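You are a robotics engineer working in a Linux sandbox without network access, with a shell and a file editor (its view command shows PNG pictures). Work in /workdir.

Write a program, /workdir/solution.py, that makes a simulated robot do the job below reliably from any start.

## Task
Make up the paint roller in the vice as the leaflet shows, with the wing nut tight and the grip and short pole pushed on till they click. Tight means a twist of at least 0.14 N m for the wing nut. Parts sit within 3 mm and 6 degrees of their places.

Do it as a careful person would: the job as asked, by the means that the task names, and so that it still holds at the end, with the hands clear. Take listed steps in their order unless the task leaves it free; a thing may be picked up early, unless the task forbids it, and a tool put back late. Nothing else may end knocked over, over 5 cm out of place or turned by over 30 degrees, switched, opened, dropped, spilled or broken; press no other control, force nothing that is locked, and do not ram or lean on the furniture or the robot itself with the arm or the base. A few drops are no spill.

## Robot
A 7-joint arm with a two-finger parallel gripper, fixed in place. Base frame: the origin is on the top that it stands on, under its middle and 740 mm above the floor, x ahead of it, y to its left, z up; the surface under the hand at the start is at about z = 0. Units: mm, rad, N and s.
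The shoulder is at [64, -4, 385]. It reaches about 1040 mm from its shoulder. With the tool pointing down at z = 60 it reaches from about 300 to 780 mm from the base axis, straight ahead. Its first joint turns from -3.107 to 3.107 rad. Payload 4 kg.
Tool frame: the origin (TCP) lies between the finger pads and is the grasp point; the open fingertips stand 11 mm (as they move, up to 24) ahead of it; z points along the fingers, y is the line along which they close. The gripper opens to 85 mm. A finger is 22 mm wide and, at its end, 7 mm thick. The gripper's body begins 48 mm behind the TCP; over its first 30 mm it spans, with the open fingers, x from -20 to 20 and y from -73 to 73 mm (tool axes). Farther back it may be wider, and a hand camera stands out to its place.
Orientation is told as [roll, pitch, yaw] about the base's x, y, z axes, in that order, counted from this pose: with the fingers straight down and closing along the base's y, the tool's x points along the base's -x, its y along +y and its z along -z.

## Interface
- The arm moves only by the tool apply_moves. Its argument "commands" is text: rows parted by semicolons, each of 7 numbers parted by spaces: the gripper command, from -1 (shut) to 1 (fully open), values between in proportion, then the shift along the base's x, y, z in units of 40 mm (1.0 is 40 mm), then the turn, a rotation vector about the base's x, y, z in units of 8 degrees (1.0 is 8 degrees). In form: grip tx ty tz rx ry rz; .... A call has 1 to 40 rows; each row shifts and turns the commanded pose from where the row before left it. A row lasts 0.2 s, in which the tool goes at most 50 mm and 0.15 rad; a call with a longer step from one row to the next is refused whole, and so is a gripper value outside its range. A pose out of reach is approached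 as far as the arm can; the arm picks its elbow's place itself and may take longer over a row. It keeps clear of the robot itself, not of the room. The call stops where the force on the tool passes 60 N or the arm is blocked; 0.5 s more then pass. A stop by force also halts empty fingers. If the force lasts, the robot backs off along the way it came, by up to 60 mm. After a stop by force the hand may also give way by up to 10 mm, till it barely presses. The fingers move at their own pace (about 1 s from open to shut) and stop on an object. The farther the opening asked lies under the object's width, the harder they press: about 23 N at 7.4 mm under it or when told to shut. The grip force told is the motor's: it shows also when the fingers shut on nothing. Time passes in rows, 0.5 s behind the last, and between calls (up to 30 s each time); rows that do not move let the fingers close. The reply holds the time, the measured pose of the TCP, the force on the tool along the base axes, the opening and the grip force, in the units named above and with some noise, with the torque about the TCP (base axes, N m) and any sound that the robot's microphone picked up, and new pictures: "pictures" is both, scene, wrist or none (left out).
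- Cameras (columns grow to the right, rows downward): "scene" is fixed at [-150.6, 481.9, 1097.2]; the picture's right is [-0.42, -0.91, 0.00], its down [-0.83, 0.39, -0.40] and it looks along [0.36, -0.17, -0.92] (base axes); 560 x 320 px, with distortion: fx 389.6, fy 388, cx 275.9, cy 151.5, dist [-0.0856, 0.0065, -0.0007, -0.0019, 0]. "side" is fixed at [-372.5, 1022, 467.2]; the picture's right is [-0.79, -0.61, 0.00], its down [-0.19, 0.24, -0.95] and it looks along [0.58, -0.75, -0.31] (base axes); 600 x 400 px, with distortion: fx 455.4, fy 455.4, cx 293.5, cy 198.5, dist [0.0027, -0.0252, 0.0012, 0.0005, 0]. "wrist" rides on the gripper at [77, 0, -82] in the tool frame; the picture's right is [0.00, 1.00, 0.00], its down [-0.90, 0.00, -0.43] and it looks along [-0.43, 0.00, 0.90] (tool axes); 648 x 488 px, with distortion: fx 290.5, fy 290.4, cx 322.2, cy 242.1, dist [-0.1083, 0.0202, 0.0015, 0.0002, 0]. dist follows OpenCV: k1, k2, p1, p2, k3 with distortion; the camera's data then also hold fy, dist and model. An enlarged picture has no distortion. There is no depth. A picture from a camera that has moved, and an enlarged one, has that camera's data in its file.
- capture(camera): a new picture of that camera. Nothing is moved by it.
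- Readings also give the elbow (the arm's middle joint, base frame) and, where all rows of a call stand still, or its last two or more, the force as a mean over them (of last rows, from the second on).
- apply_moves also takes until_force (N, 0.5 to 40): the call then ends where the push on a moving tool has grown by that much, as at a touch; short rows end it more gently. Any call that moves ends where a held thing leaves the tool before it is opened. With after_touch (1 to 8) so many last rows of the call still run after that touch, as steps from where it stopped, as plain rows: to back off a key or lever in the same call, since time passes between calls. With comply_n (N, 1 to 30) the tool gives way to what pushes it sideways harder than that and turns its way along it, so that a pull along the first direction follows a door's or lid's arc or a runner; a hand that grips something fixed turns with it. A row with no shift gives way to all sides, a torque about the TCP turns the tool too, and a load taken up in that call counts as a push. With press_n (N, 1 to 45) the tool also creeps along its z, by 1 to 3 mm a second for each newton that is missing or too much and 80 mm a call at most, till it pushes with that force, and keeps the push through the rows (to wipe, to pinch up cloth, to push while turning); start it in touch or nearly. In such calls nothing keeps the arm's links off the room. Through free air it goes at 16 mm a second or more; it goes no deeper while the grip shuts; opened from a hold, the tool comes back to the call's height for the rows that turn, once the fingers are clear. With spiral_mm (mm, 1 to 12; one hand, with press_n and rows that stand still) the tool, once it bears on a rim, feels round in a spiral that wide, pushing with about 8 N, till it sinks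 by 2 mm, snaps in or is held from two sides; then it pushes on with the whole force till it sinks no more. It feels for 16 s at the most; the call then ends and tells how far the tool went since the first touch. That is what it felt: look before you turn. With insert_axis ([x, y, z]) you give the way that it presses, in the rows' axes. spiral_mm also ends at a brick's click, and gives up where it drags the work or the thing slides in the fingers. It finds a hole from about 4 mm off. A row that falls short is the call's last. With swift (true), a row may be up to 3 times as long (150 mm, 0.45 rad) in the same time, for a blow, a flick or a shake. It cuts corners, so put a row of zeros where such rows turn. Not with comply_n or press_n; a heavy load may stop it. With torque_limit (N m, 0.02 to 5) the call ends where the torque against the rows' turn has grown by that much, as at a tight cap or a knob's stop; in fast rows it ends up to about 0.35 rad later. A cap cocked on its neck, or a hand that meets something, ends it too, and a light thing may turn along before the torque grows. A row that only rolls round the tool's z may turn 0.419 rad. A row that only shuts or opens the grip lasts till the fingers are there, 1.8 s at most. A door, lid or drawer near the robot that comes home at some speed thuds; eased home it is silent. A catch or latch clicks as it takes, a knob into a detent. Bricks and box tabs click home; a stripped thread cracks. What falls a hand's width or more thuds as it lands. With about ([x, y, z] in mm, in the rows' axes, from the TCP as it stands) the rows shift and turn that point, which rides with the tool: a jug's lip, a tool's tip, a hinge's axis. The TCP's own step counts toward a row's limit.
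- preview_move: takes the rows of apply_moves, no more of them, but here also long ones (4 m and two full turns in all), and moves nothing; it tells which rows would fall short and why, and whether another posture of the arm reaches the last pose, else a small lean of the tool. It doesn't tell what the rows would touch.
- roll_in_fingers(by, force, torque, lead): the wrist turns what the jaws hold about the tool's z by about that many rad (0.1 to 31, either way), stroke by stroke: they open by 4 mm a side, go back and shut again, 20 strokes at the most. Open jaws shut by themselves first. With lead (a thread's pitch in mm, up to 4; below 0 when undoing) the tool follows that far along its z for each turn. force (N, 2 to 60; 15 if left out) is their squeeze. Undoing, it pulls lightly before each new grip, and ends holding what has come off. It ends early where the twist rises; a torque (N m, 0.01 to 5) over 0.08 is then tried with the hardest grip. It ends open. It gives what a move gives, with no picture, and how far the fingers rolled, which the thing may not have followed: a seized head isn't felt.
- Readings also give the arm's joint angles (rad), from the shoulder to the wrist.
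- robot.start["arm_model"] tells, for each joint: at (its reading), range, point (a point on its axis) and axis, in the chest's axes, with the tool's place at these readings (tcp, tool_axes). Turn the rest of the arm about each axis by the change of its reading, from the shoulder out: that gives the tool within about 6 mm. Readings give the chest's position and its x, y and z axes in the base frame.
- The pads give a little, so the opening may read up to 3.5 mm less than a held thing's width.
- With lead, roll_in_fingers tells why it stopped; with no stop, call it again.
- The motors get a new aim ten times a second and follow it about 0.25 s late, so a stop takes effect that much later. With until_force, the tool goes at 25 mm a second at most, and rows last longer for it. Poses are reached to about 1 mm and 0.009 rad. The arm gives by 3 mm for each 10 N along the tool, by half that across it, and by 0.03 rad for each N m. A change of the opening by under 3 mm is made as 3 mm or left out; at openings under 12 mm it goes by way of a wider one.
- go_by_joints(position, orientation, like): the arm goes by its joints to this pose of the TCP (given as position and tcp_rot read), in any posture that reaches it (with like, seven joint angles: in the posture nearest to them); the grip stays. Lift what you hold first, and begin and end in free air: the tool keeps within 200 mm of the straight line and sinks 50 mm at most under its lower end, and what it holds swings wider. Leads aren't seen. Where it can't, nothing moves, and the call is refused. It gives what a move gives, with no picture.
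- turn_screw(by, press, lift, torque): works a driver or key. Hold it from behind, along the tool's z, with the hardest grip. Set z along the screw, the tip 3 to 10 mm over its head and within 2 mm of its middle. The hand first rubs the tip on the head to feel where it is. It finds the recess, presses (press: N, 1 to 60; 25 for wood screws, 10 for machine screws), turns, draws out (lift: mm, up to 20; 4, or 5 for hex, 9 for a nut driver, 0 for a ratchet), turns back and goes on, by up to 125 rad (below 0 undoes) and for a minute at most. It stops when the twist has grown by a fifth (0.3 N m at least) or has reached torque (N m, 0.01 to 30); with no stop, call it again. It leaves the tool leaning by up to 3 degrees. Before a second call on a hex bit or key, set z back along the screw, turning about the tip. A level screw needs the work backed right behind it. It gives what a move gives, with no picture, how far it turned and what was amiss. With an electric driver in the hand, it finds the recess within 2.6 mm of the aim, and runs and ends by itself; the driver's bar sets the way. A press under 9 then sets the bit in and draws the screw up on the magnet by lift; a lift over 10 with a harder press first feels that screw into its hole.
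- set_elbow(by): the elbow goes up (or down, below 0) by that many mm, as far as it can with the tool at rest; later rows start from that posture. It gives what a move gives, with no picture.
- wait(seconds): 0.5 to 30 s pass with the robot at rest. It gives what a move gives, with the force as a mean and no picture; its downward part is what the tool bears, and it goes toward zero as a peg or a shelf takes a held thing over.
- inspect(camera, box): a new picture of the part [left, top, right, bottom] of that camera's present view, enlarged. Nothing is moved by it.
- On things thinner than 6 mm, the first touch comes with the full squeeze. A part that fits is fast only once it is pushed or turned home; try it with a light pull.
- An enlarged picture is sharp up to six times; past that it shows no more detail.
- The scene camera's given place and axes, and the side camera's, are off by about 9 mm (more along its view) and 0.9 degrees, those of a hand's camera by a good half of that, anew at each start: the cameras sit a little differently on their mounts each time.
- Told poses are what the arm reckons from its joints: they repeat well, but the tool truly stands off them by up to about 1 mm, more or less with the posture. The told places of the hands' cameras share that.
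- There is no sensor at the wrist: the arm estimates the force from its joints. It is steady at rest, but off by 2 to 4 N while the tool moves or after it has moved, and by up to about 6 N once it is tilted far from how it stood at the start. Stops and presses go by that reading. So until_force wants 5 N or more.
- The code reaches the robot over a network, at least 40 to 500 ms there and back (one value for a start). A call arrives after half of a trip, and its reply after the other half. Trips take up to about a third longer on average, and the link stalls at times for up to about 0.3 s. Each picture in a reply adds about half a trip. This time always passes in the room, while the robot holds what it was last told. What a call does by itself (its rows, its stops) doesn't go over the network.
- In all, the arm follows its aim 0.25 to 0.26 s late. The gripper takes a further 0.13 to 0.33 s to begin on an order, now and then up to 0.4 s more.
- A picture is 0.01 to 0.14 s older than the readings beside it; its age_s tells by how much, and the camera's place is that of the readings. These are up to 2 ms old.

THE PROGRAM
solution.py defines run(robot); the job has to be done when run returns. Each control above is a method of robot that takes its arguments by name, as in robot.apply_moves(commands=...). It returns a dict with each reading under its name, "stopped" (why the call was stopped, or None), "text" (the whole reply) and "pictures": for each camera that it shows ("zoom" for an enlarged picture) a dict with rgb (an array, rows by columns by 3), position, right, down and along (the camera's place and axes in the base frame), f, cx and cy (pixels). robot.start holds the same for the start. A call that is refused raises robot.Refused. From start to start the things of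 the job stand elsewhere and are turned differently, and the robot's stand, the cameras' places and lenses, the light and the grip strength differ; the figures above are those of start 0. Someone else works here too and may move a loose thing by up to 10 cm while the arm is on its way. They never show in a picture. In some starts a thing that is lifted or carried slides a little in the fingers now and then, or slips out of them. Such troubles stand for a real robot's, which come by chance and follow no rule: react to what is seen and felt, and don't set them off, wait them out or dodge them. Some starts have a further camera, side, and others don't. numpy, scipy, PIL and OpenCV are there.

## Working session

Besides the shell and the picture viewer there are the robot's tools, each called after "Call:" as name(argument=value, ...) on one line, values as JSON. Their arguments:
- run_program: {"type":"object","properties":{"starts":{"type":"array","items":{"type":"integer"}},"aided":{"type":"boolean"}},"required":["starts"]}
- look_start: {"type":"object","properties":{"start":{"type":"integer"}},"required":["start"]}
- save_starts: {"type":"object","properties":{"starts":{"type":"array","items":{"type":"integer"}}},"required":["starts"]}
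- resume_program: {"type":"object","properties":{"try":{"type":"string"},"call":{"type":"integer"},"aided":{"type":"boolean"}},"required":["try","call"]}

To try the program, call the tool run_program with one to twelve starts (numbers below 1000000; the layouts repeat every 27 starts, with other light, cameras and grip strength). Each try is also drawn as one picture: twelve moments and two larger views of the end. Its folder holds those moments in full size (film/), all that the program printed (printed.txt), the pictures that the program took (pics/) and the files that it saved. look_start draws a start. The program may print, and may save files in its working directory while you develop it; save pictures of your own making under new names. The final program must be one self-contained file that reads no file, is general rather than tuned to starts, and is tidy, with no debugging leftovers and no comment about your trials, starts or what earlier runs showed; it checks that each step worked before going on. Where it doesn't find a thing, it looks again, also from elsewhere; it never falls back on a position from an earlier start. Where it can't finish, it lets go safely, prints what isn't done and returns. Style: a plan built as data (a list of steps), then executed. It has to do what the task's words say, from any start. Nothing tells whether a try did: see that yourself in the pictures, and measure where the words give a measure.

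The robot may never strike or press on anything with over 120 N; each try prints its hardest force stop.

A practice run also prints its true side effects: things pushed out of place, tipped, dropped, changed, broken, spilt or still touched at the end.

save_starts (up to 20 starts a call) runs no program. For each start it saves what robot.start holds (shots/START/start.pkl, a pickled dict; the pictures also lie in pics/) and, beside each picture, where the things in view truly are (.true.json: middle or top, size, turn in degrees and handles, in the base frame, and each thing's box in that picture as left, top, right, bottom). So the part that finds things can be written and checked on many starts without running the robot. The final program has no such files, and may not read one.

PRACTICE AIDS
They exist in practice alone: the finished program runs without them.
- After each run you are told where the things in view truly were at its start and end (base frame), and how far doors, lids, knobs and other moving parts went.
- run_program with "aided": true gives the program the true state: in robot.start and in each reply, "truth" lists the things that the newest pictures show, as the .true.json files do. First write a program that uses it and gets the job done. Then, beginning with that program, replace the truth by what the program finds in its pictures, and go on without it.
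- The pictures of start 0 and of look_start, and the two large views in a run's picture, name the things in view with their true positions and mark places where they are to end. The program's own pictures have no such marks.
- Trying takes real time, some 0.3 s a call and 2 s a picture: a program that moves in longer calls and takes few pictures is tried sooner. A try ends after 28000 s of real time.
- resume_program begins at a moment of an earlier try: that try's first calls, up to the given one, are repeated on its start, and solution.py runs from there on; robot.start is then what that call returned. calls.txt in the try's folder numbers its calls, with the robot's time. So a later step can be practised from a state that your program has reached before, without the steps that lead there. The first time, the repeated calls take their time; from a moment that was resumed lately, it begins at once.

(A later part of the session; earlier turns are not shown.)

```bash
cd /workdir; cat src/f_arm.py src/h_eyes.py
```

```text
# ---------------------------------------------------------------- the arm

ROOMY = 25.0
JOINT_WEIGHTS = vec(1.5, 1.5, 1, 1, 0.7, 0.7, 0.4)
COLUMN = Body((rod((60, 0, 0), (60, 0, 440), 58),), frame=np.eye(4))
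STAND = Body((box((-112, 112), (-132, 222), (0, 102)), rod((-60, 175, 0), (-50, 180, 860), 50),
              box((-115, 55), (110, 260), (800, 950))), frame=np.eye(4))


def gaps(points, radii, bodies):
    """For each set of balls (n x m x 3, with m radii): the least gap to the bodies, ROOMY at most."""
    least = np.full(len(points), ROOMY)
    for group in (radii < 12, radii >= 12):
        if group.any():
            chosen = points[:, group]
            for body in bodies:
                distance = body.distance(chosen.reshape(-1, 3), ROOMY + radii[group].max())
                least = np.minimum(least, (distance.reshape(chosen.shape[:2]) - radii[group]).min(1))
    return least


def skin(body):
    """Points all over a body, as balls without size."""
    eyes = out_of(body.frame, [5000 * heading(angle) for angle in around(3)])
    coarse = replace(body, step=9.0)
    return np.insert(np.unique(np.concatenate([coarse.edges(eye)[0] for eye in eyes]).round(1), axis=0), 3, 0, 1)


class Arm:
    """Moves the arm, clear of the bodies in `things` (name: body)."""

    def __init__(self, robot, things):
        self.robot, self.things, self.kinematics = robot, things, Kinematics(robot.start)
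        self.reply, self.opening, self.load = robot.start, 85.0, None
        self.aim = self.measured

    @property
    def measured(self):
        return frame_at(self.reply["position"], Rotation.from_euler("xyz", self.reply["tcp_rot"]).as_matrix() @ TOOL_DOWN)

    @property
    def joints(self):
        return np.array(self.reply["joint angles"], float)

    @property
    def width(self):
        return float(self.reply["grip_width"])

    @property
    def force(self):
        return np.array(self.reply.get("mean force", self.reply["contact_force"]), float)

    def bodies(self, skip=()):
        return [COLUMN, STAND] + [body for name, body in self.things.items() if name not in skip]

    def balls(self):
        """The hand as it is now, with what it holds, in the tool's frame."""
        return np.r_[hand_balls(self.width), skin(self.load)] if self.load else hand_balls(self.width)

    def hand_gap(self, frames, balls, skip=()):
        """The gap left round balls that ride on the tool, at each frame; below 0 where they hit the top."""
        points = out_of(frames, balls[:, :3])
        above = (points[..., 2] - balls[:, 3]).min(1)
        return np.where(above < -0.2, above, gaps(points, balls[:, 3], self.bodies(skip)))

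    def link_gap(self, q):
        """The gap left round the links, for each posture."""
        points, _, tool = self.kinematics.chain(q)
        shoulder, elbow, wrist = points[:, 1], points[:, 3], points[:, 5]
        upper = np.linspace(shoulder, elbow, 9, axis=1)[:, 2:]
        lower = np.concatenate([np.linspace(elbow, wrist, 7, axis=1),
                                np.linspace(wrist, tool[:, :3, 3], 7, axis=1)[:, 1:4]], 1)
        hand = out_of(tool, [(0, 0, -10), (30, 0, -80)])
        folded = length(hand[:, :, None] - upper[:, None]).min((1, 2)) - 135
        return np.min([gaps(upper, np.full(7, 64.0), self.bodies()[1:]), folded, lower[..., 2].min(1) - 60,
                       gaps(lower, np.r_[np.full(7, 58.0), 52, 50, 48], self.bodies())], 0)

    def posture_for(self, way):
        """The best posture in which to begin a way of straight moves, and its cost; None if there is none."""
        swivel = np.tile([0, 0.3, -0.3, 0.6, -0.6, 0.9, -0.9, 1.25, -1.25], 2)
        first, good = self.kinematics.solve(way[0], swivel, np.repeat([1, -1], 9))
        good &= self.kinematics.room(first) > 0.08
        if not good.any():
            return None
        track, cost, good = [first[good]], np.abs(swivel[good]), good[good]
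        for start, end in zip(way, way[1:]):
            for frame in between(start, end, 35, 0.2):
                q, reached = self.kinematics.follow(track[-1], frame)
                good &= reached & (np.abs(q - track[-1]).max(1) < 0.45)
                track.append(q)
        track = np.array(track)
        room = self.kinematics.room(track).min(0)
        gap = self.link_gap(track.reshape(-1, 7)).reshape(len(track), -1).min(0)
        good &= (room > 0.08) & (gap > 0) & (track[..., 3].min(0) > 0.3)
        cost += (0.25 * length((track[0] - self.joints) * JOINT_WEIGHTS) + 4 * np.maximum(0.3 - room, 0)
                 + 1 - gap / ROOMY)
        best = np.argmin(np.where(good, cost, np.inf))
        return (track[0, best], cost[best]) if good[best] else None

    def choose(self, options, slack=1.0):
        """Of options (cost, way, what), the cheapest that the arm can follow: (posture, way, what), or None."""
        best, least = None, np.inf
        for cost, way, what in sorted(options, key=lambda option: option[0]):
            if cost + slack >= least:
                break
            found = self.posture_for(way)
            if found and cost + found[1] < least:
                best, least = (found[0], way, what), cost + found[1]
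        return best

    def path_to(self, goal):
        """Postures from here to the goal with free straight joint moves between them."""
        kinematics, balls, ends = self.kinematics, self.balls(), np.array([self.joints, goal])
        end_tools = kinematics.chain(ends)[2]
        end_gaps = np.minimum(self.hand_gap(end_tools, balls), self.link_gap(ends) + 10)

        def free(q):
            tool = kinematics.chain(q)[2]
            apart = length(tool[:, None, :3, 3] - end_tools[:, :3, 3])
            needed = np.minimum((end_gaps - 3 + 0.15 * apart).min(1), 18)
            lowest = (out_of(tool, balls[:, :3])[..., 2] - balls[:, 3]).min(1)
            return (np.minimum(np.minimum(self.hand_gap(tool, balls), self.link_gap(q) + 10), lowest) > needed)

        rng = np.random.default_rng(0)
        raised = [kinematics.follow(ends, shifted(end_tools, rise * UP - back * end_tools[:, :3, 2]), 8)[0]
                  for rise, back in itertools.product((0, 60, 150, 280), (0, 60, 140))][1:]
        middles = ends[0] + rng.random((120, 1)) * (ends[1] - ends[0])
        middles += rng.normal(size=(120, 7)) * rng.random((120, 1)) * 0.7 - vec(0, 0.3, 0, 0.2, 0, 0, 0)
        nodes = np.concatenate(raised + [middles])
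        nodes = np.r_[ends, nodes[(kinematics.room(nodes) > 0.06) & free(nodes)]]
        costs, checked = length((nodes[:, None] - nodes) * JOINT_WEIGHTS) + 0.2, set()
        for _ in range(600):
            total, before = dijkstra(costs, indices=1, return_predecessors=True)
            if not np.isfinite(total[0]):
                break
            path = [0]
            while path[-1] != 1:
                path.append(before[path[-1]])
            for a, b in set(zip(path, path[1:])) - checked:
                if not free(np.linspace(nodes[a], nodes[b], int(costs[a, b] / 0.035))[1:-1]).all():
                    costs[a, b] = costs[b, a] = np.inf
                    break
                checked.add((a, b))
            else:
                return nodes[path]
        raise Failed("there is no free way for the arm")

    def travel(self, posture, frame):
        """Go through free air to this posture, with the tool at this frame."""
        path = self.path_to(posture)
        for start, end in zip(path, path[1:]):
            for q in np.linspace(start, end, 2 + int(np.abs((end - start) * JOINT_WEIGHTS).max() / 0.7))[1:]:
                self.aim = frame if np.allclose(q, posture) else self.kinematics.chain(q[None])[2][0]
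                angles = Rotation.from_matrix(self.aim[:3, :3] @ TOOL_DOWN).as_euler("xyz")
                self.call("go_by_joints", position=self.aim[:3, 3].tolist(), orientation=angles.tolist(), like=q.tolist())
                self.expect_arrival()

    def call(self, control, **arguments):
        try:
            self.reply = getattr(self.robot, control)(**arguments)
        except self.robot.Refused as refusal:
            self.aim = self.measured
            raise Failed(f"the robot refused a move: {refusal}") from None
        if self.reply["stopped"] or "out of reach" in self.reply["text"] or "press_n" in arguments:
            self.aim = self.measured

    def expect_arrival(self):
        if self.reply["stopped"] or "out of reach" in self.reply["text"]:
            raise Failed(f"a move ended early: {self.reply['stopped'] or 'out of reach'}")

    def rows(self, frames, rest=1, **options):
        """Lead the tool through these frames, one a row, and rest; tells whether nothing stopped it."""
        grip, rows = self.opening / 42.5 - 1, []
        for frame in [*frames, *[frames[-1] if len(frames) else self.aim] * rest]:
            shift, twist = frame[:3, 3] - self.aim[:3, 3], turn_between(self.aim[:3, :3], frame[:3, :3])
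            rows.append(" ".join(f"{value:.5f}" for value in (grip, *shift / 40, *np.degrees(twist) / 8)))
            self.aim = frame
        for first in range(0, len(rows), 40):
            self.call("apply_moves", commands="; ".join(rows[first:first + 40]), **options)
            if self.reply["stopped"] or "out of reach" in self.reply["text"]:
                return False
        return True

    def move(self, frame, step=15.0):
        """Go straight to a frame."""
        self.rows(between(self.aim, frame, step, 0.1))
        self.expect_arrival()

    def feel(self, frame, force, step=4.0):
        """Go straight toward a frame till the push grows by this force; tells whether it got there."""
        return self.rows(between(self.aim, frame, step, 0.05), 2, until_force=force)

    def set_opening(self, opening):
        self.opening = float(np.clip(opening, 0, 85))
        self.rows([])
        self.rows([], 2)


# ---------------------------------------------------------------- looking with the hand's camera

SIGHT = turn(0.14 * Y)
PAD = [(-10.75, -27), (10.75, -27), (10.75, 6.75), (7.5, 10), (-7.5, 10), (-10.75, 6.75)]
OPEN_PADS = Body(tuple(Slab(PAD, *sorted((side * inner, side * outer)), frame_at(axes=LEVEL))
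                       for side in (1, -1) for inner, outer in ((42.5, 43.87), (43.87, 49.24))), 1.5)
PADS_SEEM_NEARER = 0.76


class Eyes:
    """Takes the hand's camera to where it sees a place, and takes pictures."""

    def __init__(self, arm):
        self.arm, self.mount = arm, np.zeros(6)
        self.first = arm.robot.start["pictures"]["wrist"]
        self.places = [inverse(arm.measured) @ View(self.first).told]

    @property
    def camera(self):
        """The camera's told place in the tool's frame."""
        mean = np.mean(self.places, 0)
        return frame_at(mean[:3, 3], Rotation.from_matrix(mean[:3, :3]).as_matrix())

    def tool_at(self, view):
        return view.told @ inverse(self.camera)

    def view(self, picture):
        balls = hand_balls(self.arm.width)
        balls = balls[balls[:, 2] > -80]
        view = View(picture, self.mount, np.c_[out_of(self.arm.measured, balls[:, :3]), balls[:, 3] + 1])
        self.places.append(inverse(self.arm.measured) @ view.told)
        return view

    def picture(self):
        return self.view(self.arm.robot.capture(camera="wrist")["pictures"]["wrist"])

    def pretend(self, rgb):
        """A view of these pixels from where the camera is now."""
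        right, down, along, position = (self.arm.measured @ self.camera)[:3].T
        return View(dict(self.first, rgb=rgb, position=position, right=right, down=down, along=along), self.mount)

    def zoom(self, points, margin=6.0):
        """An enlarged picture of these points and the margin round them."""
        view = self.pretend(self.first["rgb"])
        size = vec(*view.rgb.shape[1::-1])
        pixels = np.clip(view.project(points), 0, size)
        low, high = pixels.min(0), pixels.max(0)
        border = margin * view.lens[0, 0] / length(points - view.eye).min()
        half = size / 2 * np.clip(((high - low + 2 * border) / size).max(), 1 / 6, 1)
        middle = np.clip((low + high) / 2, half, size - half)
        corners = np.r_[middle - half, middle + half].round().astype(int).tolist()
        return self.view(self.arm.robot.inspect(camera="wrist", box=corners)["pictures"]["zoom"])

    def calibrate(self, views, middle):
        """Find how the camera sits: across its sight from the marks in the top, along it from the open pads."""
        self.mount = calibrate(views, middle, [STAND, COLUMN])
        view, tool = self.pretend(np.mean([view.rgb for view in views], 0)), self.arm.measured
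        pads, score = fit(OPEN_PADS.at(tool), [view], (3, 3, 3, 0, 0, 0), (4, 2, 1, 0.7))
        if score > 0.5:
            self.mount[2] -= (pads.frame - tool)[:3, 3] @ view.frame[:3, 2] + PADS_SEEM_NEARER
        for view in views:
            view.remount(self.mount)

    def face(self, target, distance, tilt, side, azimuth=None, wanted=None, skip=()):
        """Look at the target from about this distance, tilt off the vertical and side; azimuth: the tool's own turn.

        wanted: points that no body but those in skip should hide."""
        arm, camera, options = self.arm, self.camera[:3, 3], []
        azimuths = around(8) + side if azimuth is None else azimuth + vec(0, 0.3, -0.3, 0.8, -0.8, np.pi)
        for farther, steeper, aside in itertools.product((0, 60, 140), (0, -0.25, 0.25), around(8)):
            toward = -UP * np.cos(tilt + steeper) - heading(side + aside) * np.sin(tilt + steeper)
            eye = target - toward * (distance + farther)
            cost = farther / 80 + 4 * abs(steeper) + 3 * abs(wrap(aside)) * np.sin(tilt)
            if wanted is not None:
                cost += 10 * hidden(eye, wanted, arm.bodies((*skip, "unknown", "clutter"))).mean()
            for angle in azimuths:
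                axes = axes_from(toward, heading(angle)) @ SIGHT
                turned = 1 + axes[2, 2] if azimuth is None else 2 * abs(wrap(angle - azimuth))
                options.append((cost + turned, [frame_at(eye - axes @ camera, axes)], None))
        options.sort(key=lambda option: option[0])
        for first in range(0, len(options), 48):
            batch = options[first:first + 48]
            room = arm.hand_gap(np.array([way[0] for _, way, _ in batch]), arm.balls())
            found = arm.choose([option for option, gap in zip(batch, room) if gap > 20], 0.6)
            if found:
                arm.travel(found[0], found[1][0])
                return arm.rows([], 2)
        raise Failed("there is no place to look from")
```

```bash
cd /workdir; cat src/g_top.py src/i_scene.py
```

```text
# ---------------------------------------------------------------- the bench top, as several pictures show it

class Plan:
    """A square grid on a level above the top."""

    def __init__(self, middle, half, cell, height):
        self.cell, self.corner = cell, vec(middle[0] - half, middle[1] - half, height)
        cells = np.arange(int(2 * half / cell))
        self.points = self.place(np.stack(np.meshgrid(cells, cells), -1))

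    def place(self, cells):
        return self.corner + np.insert(np.asarray(cells, float), 2, 0, -1) * self.cell

    def lay(self, view, image, bodies):
        """An image of the view laid on the grid, and the cells that it shows from above, with no body near behind."""
        coarse = self.points[2::5, 2::5]
        coarse = coarse + (coarse - view.eye) * min(self.corner[2], 60) / (view.eye[2] - self.corner[2])
        shown = view.shows(coarse.reshape(-1, 3), bodies, 0.12).reshape(coarse.shape[:2])
        shown &= unit(view.eye - coarse)[..., 2] > 0.6
        shown = cv2.resize(shown.astype(np.float32), self.points.shape[:2]) > 0.99
        return view.sample(image, view.project(self.points)), shown


def off_wood(tones, shown):
    """How far the colour of each cell is from that of most cells."""
    return length(tones[..., 1:] - np.median(tones[shown][:, 1:], 0))


def grain_matches(views, middle, bodies, reach):
    """Marks in the top that two views show: the views' numbers and the rays, in the cameras' axes."""
    plan, half, layers, matches = Plan(middle, 400, 1.25, 0), 8, [], []
    for view in views:
        tones, shown = plan.lay(view, view.tones, bodies)
        wood = shown & (off_wood(cv2.blur(tones, (9, 9)), shown) < 0.12)
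        grain = cv2.GaussianBlur(tones[..., 0], (0, 0), 0.8) - cv2.GaussianBlur(tones[..., 0], (0, 0), 3)
        inner = np.pad(cv2.erode(wood.astype(np.uint8), np.ones((19, 19)))[40:-40, 40:-40], 40)
        layers.append((grain, inner))
    for first, (grain, inner) in enumerate(layers):
        marks = cv2.goodFeaturesToTrack(grain, 70, 0.01, 12, mask=inner, blockSize=7)
        for (x, y), second in itertools.product([] if marks is None else marks[:, 0].astype(int), range(len(views))):
            if second == first or not layers[second][1][y, x]:
                continue
            wide = half + reach
            likeness = cv2.matchTemplate(layers[second][0][y - wide:y + wide + 1, x - wide:x + wide + 1],
                                         grain[y - half:y + half + 1, x - half:x + half + 1], cv2.TM_CCOEFF_NORMED)
            _, best, _, (column, row) = cv2.minMaxLoc(likeness)
            if best < 0.7 or min(column, row) == 0 or max(column, row) == 2 * reach:
                continue
            peak = likeness[row - 1:row + 2, column - 1:column + 2].astype(float)
            mixed = (peak[0, 0] + peak[2, 2] - peak[0, 2] - peak[2, 0]) / 4
            curve = [[np.diff(peak[1], 2)[0], mixed], [mixed, np.diff(peak[:, 1], 2)[0]]]
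            if np.linalg.eigvalsh(curve)[1] < -0.03:
                fine = np.linalg.solve(curve, [peak[1, 0] - peak[1, 2], peak[0, 1] - peak[2, 1]]) / 2
                there = plan.place(vec(x + column, y + row) - reach + fine)
                matches.append((first, second, unit(into(views[first].frame, plan.place((x, y)))),
                                unit(into(views[second].frame, there))))
    if len(matches) < 40:
        raise Failed("the pictures of the top have too little in common")
    return map(np.array, zip(*matches))


def calibrate(views, middle, bodies):
    """How the hand's camera sits on its mount: so that all views agree on the marks in the top."""
    told, scale, values = np.array([view.told for view in views]), vec(1, 1, 1, 2e-3, 2e-3, 2e-3), np.zeros(6)

    def misses(values):
        mount, slack = values[:6] * scale, values[6:].reshape(-1, 6) * scale * 0.3
        frames = told @ frame_at(mount[:3], turn(mount[3:]))
        frames = frames @ frame_at(slack[:, :3], turn(slack[:, 3:])) if len(slack) else frames
        rays = (frames[first, :3, :3] @ first_rays[..., None])[..., 0]
        marks = frames[first, :3, 3] - rays * frames[first, 2:3, 3] / rays[:, 2:]
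        seen = (unit(marks - frames[second, :3, 3])[:, None] @ frames[second, :3, :3])[:, 0]
        return np.r_[500 * (seen - second_rays).ravel(), 0.03 * values[:6], 0.7 * values[6:]]

    for reach, tolerances in ((18, (4.0, 1.0)), (3, (0.4,))):
        first, second, first_rays, second_rays = grain_matches(views, middle, bodies, reach)
        for tolerance in tolerances:
            guess = np.r_[values[:6], np.zeros(6 * len(views) * (tolerance < 1))]
            values = least_squares(misses, guess, loss="cauchy", f_scale=tolerance).x
        for view in views:
            view.remount(values[:6] * scale)
    return values[:6] * scale


def likeness(tones, part):
    return np.max([colour(tones) for colour in part.colours], 0).astype(np.float32)


class Map:
    """The tones of what lies on the top, relative to its wood, level by level, as most of the views show them."""

    def __init__(self, views, bench, fixtures):
        self.views, self.fixtures, self.middle, self.levels = views, fixtures, out_of(bench, (0, -60, 0)), {}
        self.plan = self.plan_at(0)
        cells = self.plan.points
        self.on_top = TOP.at(bench).distance(cells.reshape(-1, 3), 5).reshape(cells.shape[:2]) < 5
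        laid = [self.plan.lay(view, view.tones, fixtures) for view in views]
        self.woods = [np.median(tones[shown & self.on_top], 0) for tones, shown in laid]
        tones, seen = self.merge(0)
        wood = (seen & (length(tones[..., 1:]) < 0.13)).astype(np.float32)
        self.drift = cv2.blur(tones * wood[..., None], (45, 45)) / (cv2.blur(wood, (45, 45))[..., None] + 0.02)

    def plan_at(self, height):
        return Plan(self.middle, 600, 2.0, height)

    def merge(self, height, others=()):
        layers, plan, unseen = [], self.plan_at(height), np.float32(99)
        for view, wood in zip(self.views, self.woods):
            tones, shown = plan.lay(view, view.tones, [*self.fixtures, *others])
            layers.append(np.where((shown & self.on_top)[..., None], tones - wood, unseen))
        layers = np.sort(layers, 0)
        count = (layers < unseen).sum(0, keepdims=True)
        middle = (np.take_along_axis(layers, (count - 1) // 2, 0) + np.take_along_axis(layers, count // 2, 0))[0] / 2
        return middle * (count[0] > 0), count[0, ..., 0] > 0

    def tones(self, height, known):
        """The tones on about this level, with the known bodies left out."""
        height = 20 * int(height / 20) + 10
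        if height not in self.levels:
            tones, seen = self.merge(height)
            self.levels[height] = (tones - self.drift) * seen[..., None]
        return self.levels[height] * self.uncovered(known)[..., None]

    def uncovered(self, known):
        covered = np.zeros(self.on_top.shape, np.uint8)
        for body in known:
            for solid in body.solids:
                cv2.fillConvexPoly(covered, self.shadow(replace(body, solids=(solid,)), self.plan.corner), 1)
        return cv2.dilate(covered, np.ones((5, 5))) == 0

    def shadow(self, body, corner):
        """The cells of the outline of a body, from above."""
        cells = (body.edges(body.frame[:3, 3] + 5000 * UP)[0] - corner)[:, :2] / self.plan.cell
        return cv2.convexHull(cells.round().astype(np.int32))

    def guesses(self, part, known):
        """Where and how a part may lie, best first: (match, body)."""
        found, mark = [], part.mark or part.body
        for rest in part.rests:
            points = skin(mark.at(rest))[:, :3]
            reach, height = length(points[:, :2]).max(), points[:, 2].max() - 3
            alike = likeness(self.tones(height, known), part)
            taller = likeness(self.tones(height + 40, known), part) * (height < 20)
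            half = int(reach / self.plan.cell) + 8
            for angle in around(1 if abs(rest[2, 2]) > 0.9 and not part.winged else 2 * max(8, int(reach / 4))):
                frame, inside = spun(frame_at(), angle) @ rest, np.zeros((2 * half + 1,) * 2, np.float32)
                cv2.fillConvexPoly(inside, self.shadow(mark.at(frame), vec(-1, -1, 0) * half * self.plan.cell), 1)
                border = cv2.dilate(inside, np.ones((13, 13))) - cv2.dilate(inside, np.ones((3, 3)))
                match = (cv2.filter2D(alike - 0.4 * taller, -1, inside / inside.sum())
                         - cv2.filter2D(alike, -1, border / border.sum()))
                for _ in range(8):
                    _, best, _, cell = cv2.minMaxLoc(match)
                    found.append((best, part.body.at(shifted(frame, self.plan.place(cell)))))
                    cv2.circle(match, cell, half, 0, -1)
        return sorted(found, key=lambda guess: -guess[0])

    def clutter(self, known):
        """Whatever else stands on the top, as blocks to keep clear of."""
        tones, seen = self.merge(10, known)
        tints = (tones - self.drift)[..., 1:]
        taken = seen & self.uncovered(known) & ((length(tints) > 0.22) | (tints.sum(-1) < -0.17))
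        taken = cv2.morphologyEx(taken.astype(np.uint8), cv2.MORPH_OPEN, np.ones((5, 5)))
        taken = cv2.morphologyEx(cv2.dilate(taken, np.ones((11, 11))), cv2.MORPH_CLOSE, np.ones((15, 15)))
        outlines = cv2.findContours(taken, cv2.RETR_EXTERNAL, cv2.CHAIN_APPROX_SIMPLE)[0]
        corners = [self.plan.place(cv2.approxPolyDP(outline, 1.5, True)[:, 0]) for outline in outlines]
        return Body(tuple(Slab(outline[:, :2], 0, 70) for outline in corners), frame=np.eye(4))


# ---------------------------------------------------------------- finding things

def unknown(height):
    """What may stand anywhere on the top, as long as it has not been seen."""
    return Body((box((-1500, 1500), (-1500, 1500), (0, height)),), frame=np.eye(4))


def blue_spots(views):
    """Places within reach where the views show the blue of the vice, the bluest first."""
    votes, spots = np.zeros((100, 100), np.float32), []
    for view in views:
        red, green = view.tones[..., 1], view.tones[..., 2]
        pixels = np.argwhere((red < -0.1) & (red < 0.7 * green) & (green < 0))[:, ::-1]
        if len(pixels):
            points = view.on_level(pixels, 15)
            points = points[(length(points) < 850) & (STAND.distance(points, 60) > 60)]
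            areas = (length(points - view.eye) / view.lens[0, 0]) ** 2
            votes += np.histogram2d(*points.T[:2], 100, [(-1000, 1000)] * 2, weights=areas)[0]
    for _ in range(3):
        cell = np.unravel_index(cv2.GaussianBlur(votes, (0, 0), 2).argmax(), votes.shape)
        near = np.argwhere(votes > 0)
        near = near[length(near - cell) < 4.5]
        if votes[tuple(near.T)].sum() > 800:
            spots.append(vec(*(np.average(near, 0, votes[tuple(near.T)]) * 20 - 990), 15))
        votes[tuple(near.T)] = 0
    return spots


def best_of(fits):
    return max(fits, key=lambda fitted: fitted[1])


class Scene:
    """Knows where things are; `things` (name: body) is what the arm keeps clear of."""

    def __init__(self, robot):
        self.things = {"unknown": unknown(270)}
        self.arm = Arm(robot, self.things)
        self.eyes = Eyes(self.arm)
        self.bench, self.mounted = None, []

    def named(self, *names):
        return [self.things[name] for name in names if name in self.things]

    def others(self, *skip):
        """The bodies that may hide something."""
        return self.arm.bodies((*skip, "unknown", "clutter", "room"))

    def set_bench(self, bench):
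        self.bench = bench
        self.things.update(vice=VICE.at(bench), wire=WIRE.at(bench), room=ROOM.at(bench))

    def find_vice(self):
        places = blue_spots([View(picture) for picture in self.arm.robot.start["pictures"].values()])
        places += [450 * heading(bearing(self.arm.measured[:3, 3]) + angle) for angle in (0, 0.6, -0.6)]
        clamped = Body(VICE.solids + WIRE.solids, 6.0)
        for place in places:
            self.eyes.face(place, 450, 0.1, bearing(-place))
            for spot in blue_spots([self.eyes.picture()]):
                view = self.eyes.zoom(spot[None], 170)
                body, score = best_of(fit(clamped.at(frame_at(spot * (1, 1, 0), turn(angle * UP)) @ frame_at((0, 40, 0))),
                                          [view], (15, 15, 8, 0, 0, 0.2), (14, 10, 7, 5, 3, 2, 1.5)) for angle in around(24))
                note("vice", spot, body.frame[:3, 3], score)
                if score > 0.37:
                    return self.set_bench(shifted(body.frame, -body.frame[2, 3] * UP))
        raise Failed("the vice is not to be seen")

    def look_over(self, count, spread=(50, 200), turned=0.0):
        """Pictures of the whole top from above, from all sides."""
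        views, yaw = [], bearing(self.bench[:, 0])
        for number, angle in enumerate(around(count) + turned):
            target = out_of(self.bench, vec(20, 10, 0) + heading(angle) * (*spread, 0))
            self.eyes.face(target, 480 + 50 * (number % 2), 0.25, yaw + 2 * angle, yaw + angle)
            views.append(self.eyes.picture())
        return views

    def survey(self):
        """Learn how the camera sits, and where the vice, the leaflet and the loose parts are."""
        views = self.look_over(10)
        self.eyes.calibrate(views, out_of(self.bench, (0, 50, 0)))
        clamped = Body(VICE.solids + WIRE.solids, 6.0)
        body, score = best_of(fit(clamped.at(self.bench @ frame_at(shift)), views, (10, 10, 2, 0, 0, 0.05), (12, 8, 5, 3, 2, 1))
                              for shift in [(0, 0, 0)] + [10 * heading(angle) for angle in around(6)])
        note("bench", body.frame[:3, 3], score, self.eyes.mount)
        if score < 0.33:
            raise Failed("the vice does not show where it was seen first")
        self.set_bench(body.frame)
        face, score = best_of(fit(LEAFLET_FACE.at(self.bench @ frame_at((145, along, 0))), views, (15, 15, 0, 0, 0, 0.04),
                                  (20, 14, 10, 6, 4, 2), tint=(0.2, 1.5, 1.5)) for along in range(-220, -70, 20))
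        note("leaflet", into(self.bench, face.frame[:3, 3]), score)
        self.things["leaflet"] = LEAFLET.at(face.frame)
        self.take_stock(views)

    def take_stock(self, views, needed=()):
        """Find the loose parts that are not where they were known to be, and what else stands about."""
        self.things["unknown"] = unknown(160)
        try:
            top = Map(views, self.bench, [STAND, COLUMN, *self.named("vice", "room", "leaflet")])
            for part in PARTS:
                if part not in self.mounted and part.name not in self.things:
                    self.find(part, top)
            self.things["clutter"] = top.clutter(self.known())
        finally:
            del self.things["unknown"]
        hubs = [hub.name for hub in (LOWER_HUB, UPPER_HUB) if hub not in self.mounted and hub.name in self.things]
        self.things.update(zip(hubs, sorted(self.named(*hubs), key=lambda hub: -hub.frame[2, 2])))

    def known(self):
        return [body for name, body in self.things.items() if name not in ("unknown", "clutter", "room")]

    def find(self, part, top):
        """Look closely at the likeliest places for a part, till one shows it."""
        guesses, places, best = top.guesses(part, self.known()), [], (None, 0.0)
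        while guesses and len(places) < 10:
            match, guess = guesses[0]
            near = [length((other.middle - guess.middle)[:2]) < (100 if part.mark else 22) for _, other in guesses]
            rivals = [other for (alike, other), close in zip(guesses, near) if close and alike > 0.6 * match][:32]
            guesses = [other for other, close in zip(guesses, near) if not close]
            if match > 0.25:
                score = best_of(fit(rival, top.views, (5, 5, 0, 0, 0, 0.1), (8, 5, 3), top.fixtures) for rival in rivals[:3])[1]
                places.append((match + score - length(guess.middle - self.bench[:3, 3]) / 2500, rivals))
        for _, rivals in sorted(places, key=lambda place: -place[0])[:6]:
            best = best_of([best, self.examine(part, rivals)])
            if best[1] > 0.5:
                break
        if best[1] > 0.36:
            self.things[part.name] = best[0]
            if part.cradles and best[0].middle[2] > 24 and abs(best[0].frame[2, 2]) < 0.05:
                self.things.setdefault(part.name + " cradles", cradles_at(part.cradles).at(best[0].frame))

    def examine(self, part, rivals):
        """The rival that fits best in enlarged pictures from two sides, and how well."""
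        points, views = np.concatenate([skin(rival)[::4, :3] for rival in rivals[:6]]), []
        middle, axis = points.mean(0), rivals[0].frame[:3, 2]
        side = bearing(np.cross(axis, UP)) if part.cradles else bearing(-middle) + np.pi / 2
        for aside in (0, np.pi):
            try:
                self.eyes.face(middle, 330, 0.3, side + aside, wanted=points[::1 + len(points) // 30])
            except Failed:
                continue
            views.append(self.eyes.zoom(points, 14))
            fits = [fit(rival, views, (6, 6, 1, 0, 0, 0.15), (10, 7, 4, 2.5, 1.5, 1), self.others()) for rival in rivals]
            if best_of(fits)[1] < 0.2:
                break
        if not views:
            return None, 0.0
        body, score = fit(best_of(fits)[0], views, (2, 2, 1, 0.05, 0.05, 0.05), (2, 1.5, 1), self.others())
        note("examine", part.name, body.middle, body.frame[:3, 2], score, sorted(round(f[1], 2) for f in fits)[::-1][:6])
        show(views, body)
        return body, score

    def measure_wire(self):
        """Fix the axle and the shank in close pictures from several sides."""
        views, yaw = [], bearing(self.bench[:, 0])
        tip = out_of(self.bench, [(0, 0, AXLE_TIP - back) for back in (0, 15, 30)])
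        shank = out_of(self.bench, [(0, -along, SHANK_HEIGHT) for along in (100, 125, SHANK_TIP)])
        for points, tilt, side in ((tip, 0.7, 1.0), (tip, 0.7, 3.1), (tip, 0.7, 5.2), (shank, 0.6, np.pi), (shank, 0.5, 0)):
            self.eyes.face(points.mean(0), 170, tilt, yaw + side, wanted=points, skip=["wire"])
            views.append(self.eyes.zoom(points, 10))
        rods, score = fit(Body((AXLE, SHANK), 1.5, self.bench), views, (2, 2, 1.5, 0.002, 0.002, 0.01), (3, 2, 1, 0.7, 0.5),
                          self.others("wire"))
        note("wire", rods.frame[:3, 3], out_of(rods.frame, (0, 0, AXLE_TIP)), out_of(rods.frame, (0, -SHANK_TIP, 148)), score)
        show(views, rods)
        if score < 0.3:
            raise Failed("the roller's wire does not show where it should be")
        self.set_bench(rods.frame)
```

```bash
cd /workdir; cat dev/tail_common.py dev/tail_find.py dev/lib.py dev/shw.py dev/opt.py; ls runs | tail -30
```

```text
# ---- development only
import time, pickle
np.set_printoptions(precision=2, suppress=True, linewidth=220)
T0 = time.time(); SHOWN = [0]; ROBOT = [None]; CALLS = [0]
LAST = [None]
def note(*things):
    LAST[0] = [t for t in things if isinstance(t, (str, float))]
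    print(f"[{time.time()-T0:.0f}s c{CALLS[0]}]", *[round(float(t), 2) if isinstance(t, (float, np.floating)) else t for t in things], flush=True)
def show(views, *bodies):
    ims = []
    for v in views:
        im = v.rgb[:, :, ::-1].copy()
        for b in bodies:
            p, d = b.edges(v.eye); sh = v.shows(p, [b])
            for u in v.project(p[sh]): cv2.circle(im, (int(u[0]*16), int(u[1]*16)), 20, (0, 255, 0), -1, cv2.LINE_AA, 4)
        ims.append(cv2.resize(im, (648, 488)))
    SHOWN[0] += 1
    cv2.imwrite(f"show{SHOWN[0]:03d}.jpg", np.hstack(ims))
    pickle.dump(dict(views=[dict(rgb=v.rgb, frame=v.frame, lens=v.lens, dist=v.dist, hand=v.hand) for v in views], frame=bodies[0].frame, name=LAST[0]), open(f"show{SHOWN[0]:03d}.pkl", "wb"))
    print("     show", SHOWN[0])
class Spy:
    def __init__(s, robot): s.r = robot; s.start = robot.start; s.Refused = robot.Refused; s.truth = {}
    def __getattr__(s, name):
        f = getattr(s.r, name)
        def call(**kw):
            CALLS[0] += name != 'preview_move'
            r = f(**kw)
            for t in r.get('truth') or []: s.truth[t['name'] + (str(int(t.get('tilt', 0) > 90)) if 'hub' in t['name'] else '')] = (t.get('centre'), t.get('yaw'), t.get('tilt'))
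            if r.get('stopped') or r.get('heard'): note('   ', name, r.get('stopped'), r.get('heard'), r.get('position'), r.get('contact_force'))
            return r
        return call
def run(robot):
    robot=Spy(robot); scene=Scene(robot)
    scene.find_vice(); scene.survey(); scene.measure_wire()
    for k,v in robot.truth.items(): print(k,v)
    for p in PARTS:
        b=scene.things.get(p.name); print(p.name, b and (b.middle, b.frame[:3,2]))
    print(scene.eyes.camera, scene.arm.reply['t'])
import sys,glob,json,pickle,time
src=''.join(open(f).read() for f in sorted(glob.glob('/workdir/src/*.py')))
exec(compile(src,'all','exec'))
np.set_printoptions(precision=2,suppress=True,linewidth=200)
def load(f):
    d=json.load(open(f[:-4]+'.json')); d['rgb']=cv2.imread(f)[:,:,::-1].copy(); return d
def overlay(v,bodies,others=(),s=1):
    im=cv2.resize(v.rgb[:,:,::-1].copy(),None,fx=s,fy=s,interpolation=cv2.INTER_CUBIC)
    for b in bodies:
        p,d=b.edges(v.eye); sh=v.shows(p,[b,*others])
        for u in (v.project(p[sh])+.5)*s-.5: cv2.circle(im,(int(u[0]*16),int(u[1]*16)),20,(0,255,0),-1,cv2.LINE_AA,4)
    return im
def sheet(ims,n,w,out='/workdir/pics/m.png'):
    h=int(w*ims[0].shape[0]/ims[0].shape[1]); ims=[cv2.resize(i,(w,h),interpolation=cv2.INTER_AREA) for i in ims]
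    while len(ims)%n: ims.append(ims[0]*0)
    cv2.imwrite(out,np.vstack([np.hstack(ims[i:i+n]) for i in range(0,len(ims),n)]))
def views_of(f):
    d=pickle.load(open(f,'rb')); out=[]
    for v in d['views']:
        T=v['told']; K=v['lens']
        out.append(View(dict(rgb=v['rgb'],position=T[:3,3],right=T[:3,0],down=T[:3,1],along=T[:3,2],f=K[0,0],fy=K[1,1],cx=K[0,2],cy=K[1,2],dist=v['dist']),hand=v['hand']))
    return d,out
SURV={int(f.split('start')[1].split('/')[0]):f for f in sorted(glob.glob('/workdir/runs/*/survey.pkl'))}
import sys,cv2,numpy as np
run=sys.argv[1]; w=int(sys.argv[2]); ims=[]
for k in sys.argv[3:]:
    i=cv2.imread(f'/workdir/runs/{run}/show{int(k):03d}.jpg') if k[0]!='p' else cv2.resize(cv2.imread(__import__('glob').glob(f'/workdir/runs/{run}/pics/{int(k[1:]):03d}_*.png')[0]),(648,488))
    for j in range(0,i.shape[1],648):
        t=cv2.resize(i[:,j:j+648],(w,w*3//4),interpolation=cv2.INTER_AREA); cv2.putText(t,k,(4,20),0,0.7,(255,255,0),2); ims.append(t)
n=min(len(ims),1950//w)
while len(ims)%n: ims.append(ims[0]*0)
cv2.imwrite('/workdir/pics/m.png',np.vstack([np.hstack(ims[i:i+n]) for i in range(0,len(ims),n)]))
exec(open('dev/lib.py').read())
def loadshow(f):
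    d=pickle.load(open(f,'rb')); V=[]
    for v in d['views']:
        T=v['frame']; K=v['lens']
        V.append(View(dict(rgb=v['rgb'],position=T[:3,3],right=T[:3,0],down=T[:3,1],along=T[:3,2],f=K[0,0],fy=K[1,1],cx=K[0,2]+.5,cy=K[1,2]+.5,dist=v['dist']),hand=v['hand']))
    return d['name'],V,d['frame']
def sets(word,least,pat='runs/020_*/show*.pkl'):
    out=[]
    for f in sorted(glob.glob(pat)):
        n=pickle.load(open(f,'rb'))['name']
        if any(word in x for x in n if isinstance(x,str)) and [x for x in n if isinstance(x,float)][-1]>least: out.append(loadshow(f)[1:])
    return out
def tune(make,p,S,steps=(.5,.25,.12),loose=(1,1,1,.01,.01,.01),reach=(1.5,1,.7)):
    p=np.array(p,float); F=[f for _,f in S]
    def ev(p):
        r=[fit(make(p).at(f),V,loose,reach) for (V,_),f in zip(S,F)]
        return np.mean([s for _,s in r]),[b.frame for b,_ in r]
    best,F=ev(p); print('start',best)
    for st in steps:
        for rep in range(2):
            for i in range(len(p)):
                for sg in (1,-1):
                    q=p.copy(); q[i]+=sg*st; r,G=ev(q)
                    if r>best+1e-3: p,best=q,r; break
            best,F=ev(p)
        print(p.round(2).tolist(),round(best,3),flush=True)
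    print([make(p).at(f).middle.round(1).tolist() for f in F])
    return p,F
009_start0
010_start0
011_start0
012_start0
013_start0
014_start0
015_start0
016_start0
017_start0
017_start1
018_start10
018_start11
018_start12
018_start13
018_start2
018_start3
018_start4
018_start5
018_start6
018_start7
018_start8
018_start9
019_start0
019_start12
019_start4
019_start9
020_start0
020_start4
020_start7
020_start9
```

View /workdir/start0/pics/000_scene.png

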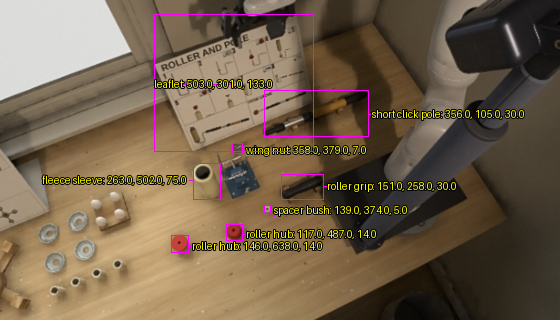

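```bash
cd /workdir; cat dev/base0.py; for i in 5 6 7 8 9 10; do echo "== e$i"; cat dev/e$i.py; done | head -300; cat dev/mk.sh dev/pr.sh
```

```text
import numpy as np, cv2, pickle
from scipy.spatial.transform import Rotation as Ro
np.set_printoptions(precision=2,suppress=True,linewidth=200)
R0=np.diag([-1.,1,-1])
def rot(v): return Ro.from_rotvec(np.asarray(v,float)).as_matrix()
def rv(R): return Ro.from_matrix(R).as_rotvec()
def ori(yaw=0,pitch=0,roll=0):
    return rot([0,0,np.radians(yaw)])@rot([0,np.radians(pitch),0])@rot([np.radians(roll),0,0])@R0
def pose(r): return np.array(r['position'],float), Ro.from_euler('xyz',r['tcp_rot']).as_matrix()@R0
class A:
    def __init__(s,robot):
        s.r=robot; s.last=robot.start; s.p,s.R=pose(s.last); s.g=1.0; s.n=0
        if s.last['grip_width']<80: s.g=-1.0
    def show(s,r,tag=''):
        s.n+=1
        print(s.n,tag,'t',r.get('t'),'p',r.get('position'),'rot',r.get('tcp_rot'),'F',r.get('contact_force'),'T',r.get('wrist_torque'),'w',r.get('grip_width'),r.get('grasp_force'),'q',r.get('joint angles'),'STOP' if r['stopped'] else '',r['stopped'] or '')
        ex=[l for l in r['text'].split('\n') if l.split(':')[0] not in ('joints allow a turn about the tool\'s z of','t','position','tcp_rot','contact_force','wrist_torque','grip_width','grasp_force','joint angles','elbow','chest position','chest axes')]
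        if ex: print('    ',ex)
        if 'position' in r: s.last=r
        return r
    def rows(s,p,R,step,turn,hold):
        d=np.asarray(p,float)-s.p; w=rv(R@s.R.T)
        n=max(1,int(np.ceil(max(np.linalg.norm(d)/step,np.linalg.norm(w)/turn))))
        row='%.4f '%s.g+' '.join('%.5f'%x for x in list(d/n/40)+list(np.degrees(w)/n/8))
        return [row]*n+['%.4f 0 0 0 0 0 0'%s.g]*hold
    def go(s,p=None,R=None,g=None,step=30,turn=0.12,hold=1,tag='',**kw):
        p=s.p if p is None else np.asarray(p,float); R=s.R if R is None else R
        if g is not None: s.g=g
        rows=s.rows(p,R,step,turn,hold)
        for i in range(0,len(rows),40):
            k=dict(kw)
            if i+40<len(rows): k.pop('pictures',None)
            r=s.show(s.r.apply_moves(commands='; '.join(rows[i:i+40]),**k),tag+' go %s'%p)
            if r['stopped']: break
        if r['stopped'] or 'out of reach' in r['text'] or 'press_n' in kw or 'comply_n' in kw: s.p,s.R=pose(r)
        else: s.p,s.R=p,R
        return r
    def by(s,d,**kw): return s.go(s.p+np.asarray(d,float),**kw)
    def sync(s): s.p,s.R=pose(s.last)
    def joints(s,p,R,like=None):
        kw={} if like is None else {'like':[float(x) for x in like]}
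        r=s.show(s.r.go_by_joints(position=[float(x) for x in p],orientation=[float(x) for x in Ro.from_matrix(R@R0).as_euler('xyz')],**kw),'joints')
        s.p,s.R=np.asarray(p,float),R
        return r
    def zoom(s,cam,box):
        s.n+=1; return s.r.inspect(camera=cam,box=[int(x) for x in box])
    def cap(s,cam='wrist'):
        s.n+=1; return s.r.capture(camera=cam)
    def zoom_at(s,cam,P,half):
        if not hasattr(s,'cams'): s.cams={}
        if cam not in s.cams: s.cams[cam]=s.r.start.get('pictures',{}).get(cam) or s.cap(cam)['pictures'][cam]
        c=s.cams[cam] if cam!='wrist' else s.wristcam()
        v=np.asarray(P)-c['position']; z=v@c['along']; u=c['cx']+c['f']*(v@c['right'])/z; w=c['cy']+c['f']*(v@c['down'])/z
        H,W=s.cams[cam]['rgb'].shape[:2]
        h=half*c['f']/z; hh=h*H/W
        return s.zoom(cam,[max(0,u-h),max(0,w-hh),min(W,u+h),min(H,w+hh)])
    def wristcam(s):
        c=dict(s.cams['wrist']); a=np.radians(25.5)
        c['position']=s.p+s.R@[76.7,0,-81.3]; c['along']=s.R@[-np.sin(a),0,np.cos(a)]; c['right']=s.R@[0,1,0]; c['down']=s.R@[-np.cos(a),0,-np.sin(a)]
        return c
    def view(s,P,dist,yaw,pitch=25.5,roll=0,**kw):
        R=ori(yaw,pitch,roll); a=np.radians(25.5)
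        cam=np.asarray(P)-dist*R@[-np.sin(a),0,np.cos(a)]
        return s.go(cam-R@[76.7,0,-81.3],R,pictures='wrist',hold=2,**kw)
def thing(r,name,tilt=None):
    return [t for t in r['truth'] if t['name']==name and (tilt is None or t['tilt']==tilt)][0]
def op(w): return w/42.5-1
def tr(r,*names):
    for t in r.get('truth',[]):
        if any(n in t['name'] for n in names): print('    truth',t['name'],t['centre'],t['yaw'],t['tilt'],t['foot_top_z'])
def tool(z,x):
    z=np.asarray(z,float); z=z/np.linalg.norm(z); x=np.asarray(x,float); x=x-z*(x@z); x/=np.linalg.norm(x)
    return np.array([x,np.cross(z,x),z]).T
Z=np.array([0,0,1.])
== e5
def dirv(deg): return np.array([np.cos(np.radians(deg)),np.sin(np.radians(deg)),0])
def run(robot):
    a=A(robot); AX=np.array([260,450.5,0.]); a.g=1
    d=dirv(102); c=np.array([358,379,7.])+2.2*d
    a.go([358,379,330],g=op(46)); R=tool(-Z,-d); a.joints([358,379,330],R)
    a.go(c+[0,0,60]); a.go(c+[0,0,18.5],step=8); a.go(g=-1,hold=0); r=a.go(c+[0,0,320],pictures='wrist'); tr(r,'nut')
    d=dirv(240); c=np.array([146,600,7.]); R=tool(-Z,d)
    a.joints(c+[0,0,320],tool(-Z,dirv(60))); R=a.R
    a.go(c+[0,0,60]); a.go(c+[0,0,18.7],step=8); a.go(g=op(46),hold=0); r=a.go(c+[0,0,60],pictures='wrist'); tr(r,'nut')
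    t=thing(r,'wing nut'); d=dirv(t['yaw']-90); c=np.array(t['centre'])+2.2*d
    th=np.radians(50); R=tool(-Z*np.cos(th)-d*np.sin(th),Z); off=np.array([-6.5,0,19.5]); p=c-R@off
    a.go(p+[0,0,40],R); r=a.go(p,step=5,pictures='wrist'); tr(r,'nut'); 
    a.go(g=-1,hold=0);  r=a.go(p+[0,0,80],pictures='wrist'); tr(r,'nut')
    h=d; R2=tool(-Z*np.sin(th)+h*np.cos(th),-Z)
    c2=np.array([146,560,13.2]); p2=c2-R2@off
    a.go(p2+[0,0,80],R2)
    r=a.go(p2+[0,0,10],pictures='wrist'); tr(r,'nut')
    r=a.go(p2-[0,0,3],step=2,until_force=5,pictures='wrist'); tr(r,'nut')
    a.go(g=op(50),hold=0); r=a.by([0,0,60],pictures='wrist'); tr(r,'nut')
    t=thing(r,'wing nut'); c=np.array(t['centre']); b=dirv(t['yaw']); b=b*np.sign(-b[0])
    R=tool(-Z,b); a.joints(c+[0,0,150],R); a.go(c+[0,0,50],g=op(34)); a.go(c+[0,0,17],step=8); a.go(g=-1,hold=0)
    r=a.go(c+[0,0,310],pictures='wrist'); tr(r,'nut'); a.zoom_at('wrist',c+[0,0,293],30)
    a.go(AX+[0,0,310],ori(0)); r=a.go(AX+[0,0,282],step=5,pictures='wrist'); tr(r,'nut'); a.zoom_at('wrist',AX+[0,0,260],30); a.zoom_at('side',AX+[0,0,255],45)
    r=a.go(AX+[0,0,262],step=2,until_force=5,pictures='wrist'); tr(r,'nut'); a.zoom_at('side',AX+[0,0,255],45)
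== e6
def run(robot):
    a=A(robot); AX=np.array([260,450.5,0.]); a.g=-1; a.R=ori(0)@np.eye(3)
    a.p,a.R=pose(a.last)
    def turn(ang,dz=0,n=10,**kw):
        row='%.3f 0 0 %.4f 0 0 %.4f'%(a.g,-dz/n/40,-np.degrees(ang)/n/8)
        r=a.show(robot.apply_moves(commands='; '.join([row]*n+['%.3f 0 0 0 0 0 0'%a.g]*2),**kw),'turn')
        a.p=a.p-[0,0,dz]; a.R=rot([0,0,-ang])@a.R
        if r['stopped']: a.sync()
        return r
    for i in range(18):
        a.go(g=op(48),hold=0); turn(-np.pi); a.go(g=-1,hold=0)
        r=turn(np.pi,0,torque_limit=0.2,pictures='wrist'); tr(r,'nut')
        if r['stopped']: break
    a.zoom_at('wrist',AX+[0,0,245],35); a.zoom_at('side',AX+[0,0,245],45)
== e7
def run(robot):
    a=A(robot); AX=np.array([260,450.5,0.]); a.g=-1
    def turn(ang,n=1,**kw):
        row='%.3f 0 0 0 0 0 %.4f'%(a.g,-np.degrees(ang)/n/8)
        r=robot.apply_moves(commands='; '.join([row]*n+['%.3f 0 0 0 0 0 0'%a.g]*2),**kw)
        t=[t for t in r['truth'] if t['name']=='wing nut']
        print(r['tcp_rot'][2],r['wrist_torque'],r['grip_width'],r['stopped'],t and (t[0]['yaw'],t[0]['centre']),r.get('heard'))
        return r
    for i in range(26): turn(0.07,pictures='wrist')
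== e8
def run(robot):
    a=A(robot); AX=np.array([260,450.5,0.]); a.g=-1
    a.go(g=op(48),hold=0); a.by([0,0,70])
    R=ori(-90); a.joints([170,258,330],R,like=[1,0.5,0,1.8,0,0.9,1])
    a.go([151,258,80],g=op(50)); a.go([151,258,35],step=10); r=a.go(g=-1,hold=0); r=a.go([151,258,153],pictures='wrist'); tr(r,'grip')
    a.go([260,215,153]); r=a.go([260,226,153],step=5,hold=2,pictures='wrist'); tr(r,'grip'); a.zoom_at('wrist',[260,295,148],50); a.zoom_at('side',[260,295,148],100)
    for y in (236,246,256,266,272,275,278,281,284,287,290):
        r=a.go([260,y,153],step=3,hold=3,pictures='wrist'); tr(r,'grip')
        if 'click' in r['text'] or r['stopped']: break
    a.zoom_at('wrist',[260,335,148],50); a.zoom_at('side',[260,295,148],100)
    a.by([0,-4,0],hold=2); a.by([0,-3,0],hold=2);r=a.by([0,-3,0],hold=2,pictures='wrist'); tr(r,'grip')
== e9
def run(robot):
    a=A(robot); a.g=-1
    a.go(g=op(55),hold=0); a.by([0,0,70])
    R=ori(-90); a.go([356,105,230],R)
    a.go([356,105,80],g=op(50)); a.go([356,105,35],step=10); r=a.go(g=-1,hold=0); r=a.go([356,105,153],pictures='both'); tr(r,'pole')
    R=rot([0,np.radians(15),0])@R; o=-R[:,2]*5
    a.go(np.array([356,15,148])+o,R)
    a.go(np.array([260,15,148])+o); r=a.go(np.array([260,28,148])+o,step=5,hold=2,pictures='both'); tr(r,'pole'); a.zoom_at('side',[260,200,148],100)
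    for y in (38,46,54,60,64,67,70,73,76,79,82,85,88):
        r=a.go(np.array([260,y,148])+o,step=3,hold=3,pictures='wrist'); tr(r,'pole')
        if 'heard' in r['text'] or r['stopped']: break
    a.zoom_at('side',[260,200,148],100)
    a.sync(); a.go(np.array(a.last['position']),hold=2)
    a.by([0,-10,0],hold=2); a.go(g=op(55),hold=0); r=a.by([0,0,100],pictures='both'); tr(r,'pole','grip'); a.zoom_at('side',[260,250,148],300)
== e10
def run(robot):
    a=A(robot); a.g=-1
    for i in range(8):
        r=a.by([0,2,0],hold=3,pictures='wrist'); tr(r,'pole','grip')
    a.zoom_at('side',[260,215,148],60);a.zoom_at('side',[260,340,148],60)
    for i in range(16):
        r=a.by([0,-2,0],hold=3,pictures='wrist'); tr(r,'pole')
        if 'pop' in r['text']: break
#!/bin/bash
cat "$@" > /workdir/solution.py
#!/bin/bash
# compact print
sed -E 's/ q \[[^]]*\]//; s/ go \[[^]]*\]//' "$1/printed.txt" | grep -v "^     \[\"stopped" | cut -c1-${2:-200}
```

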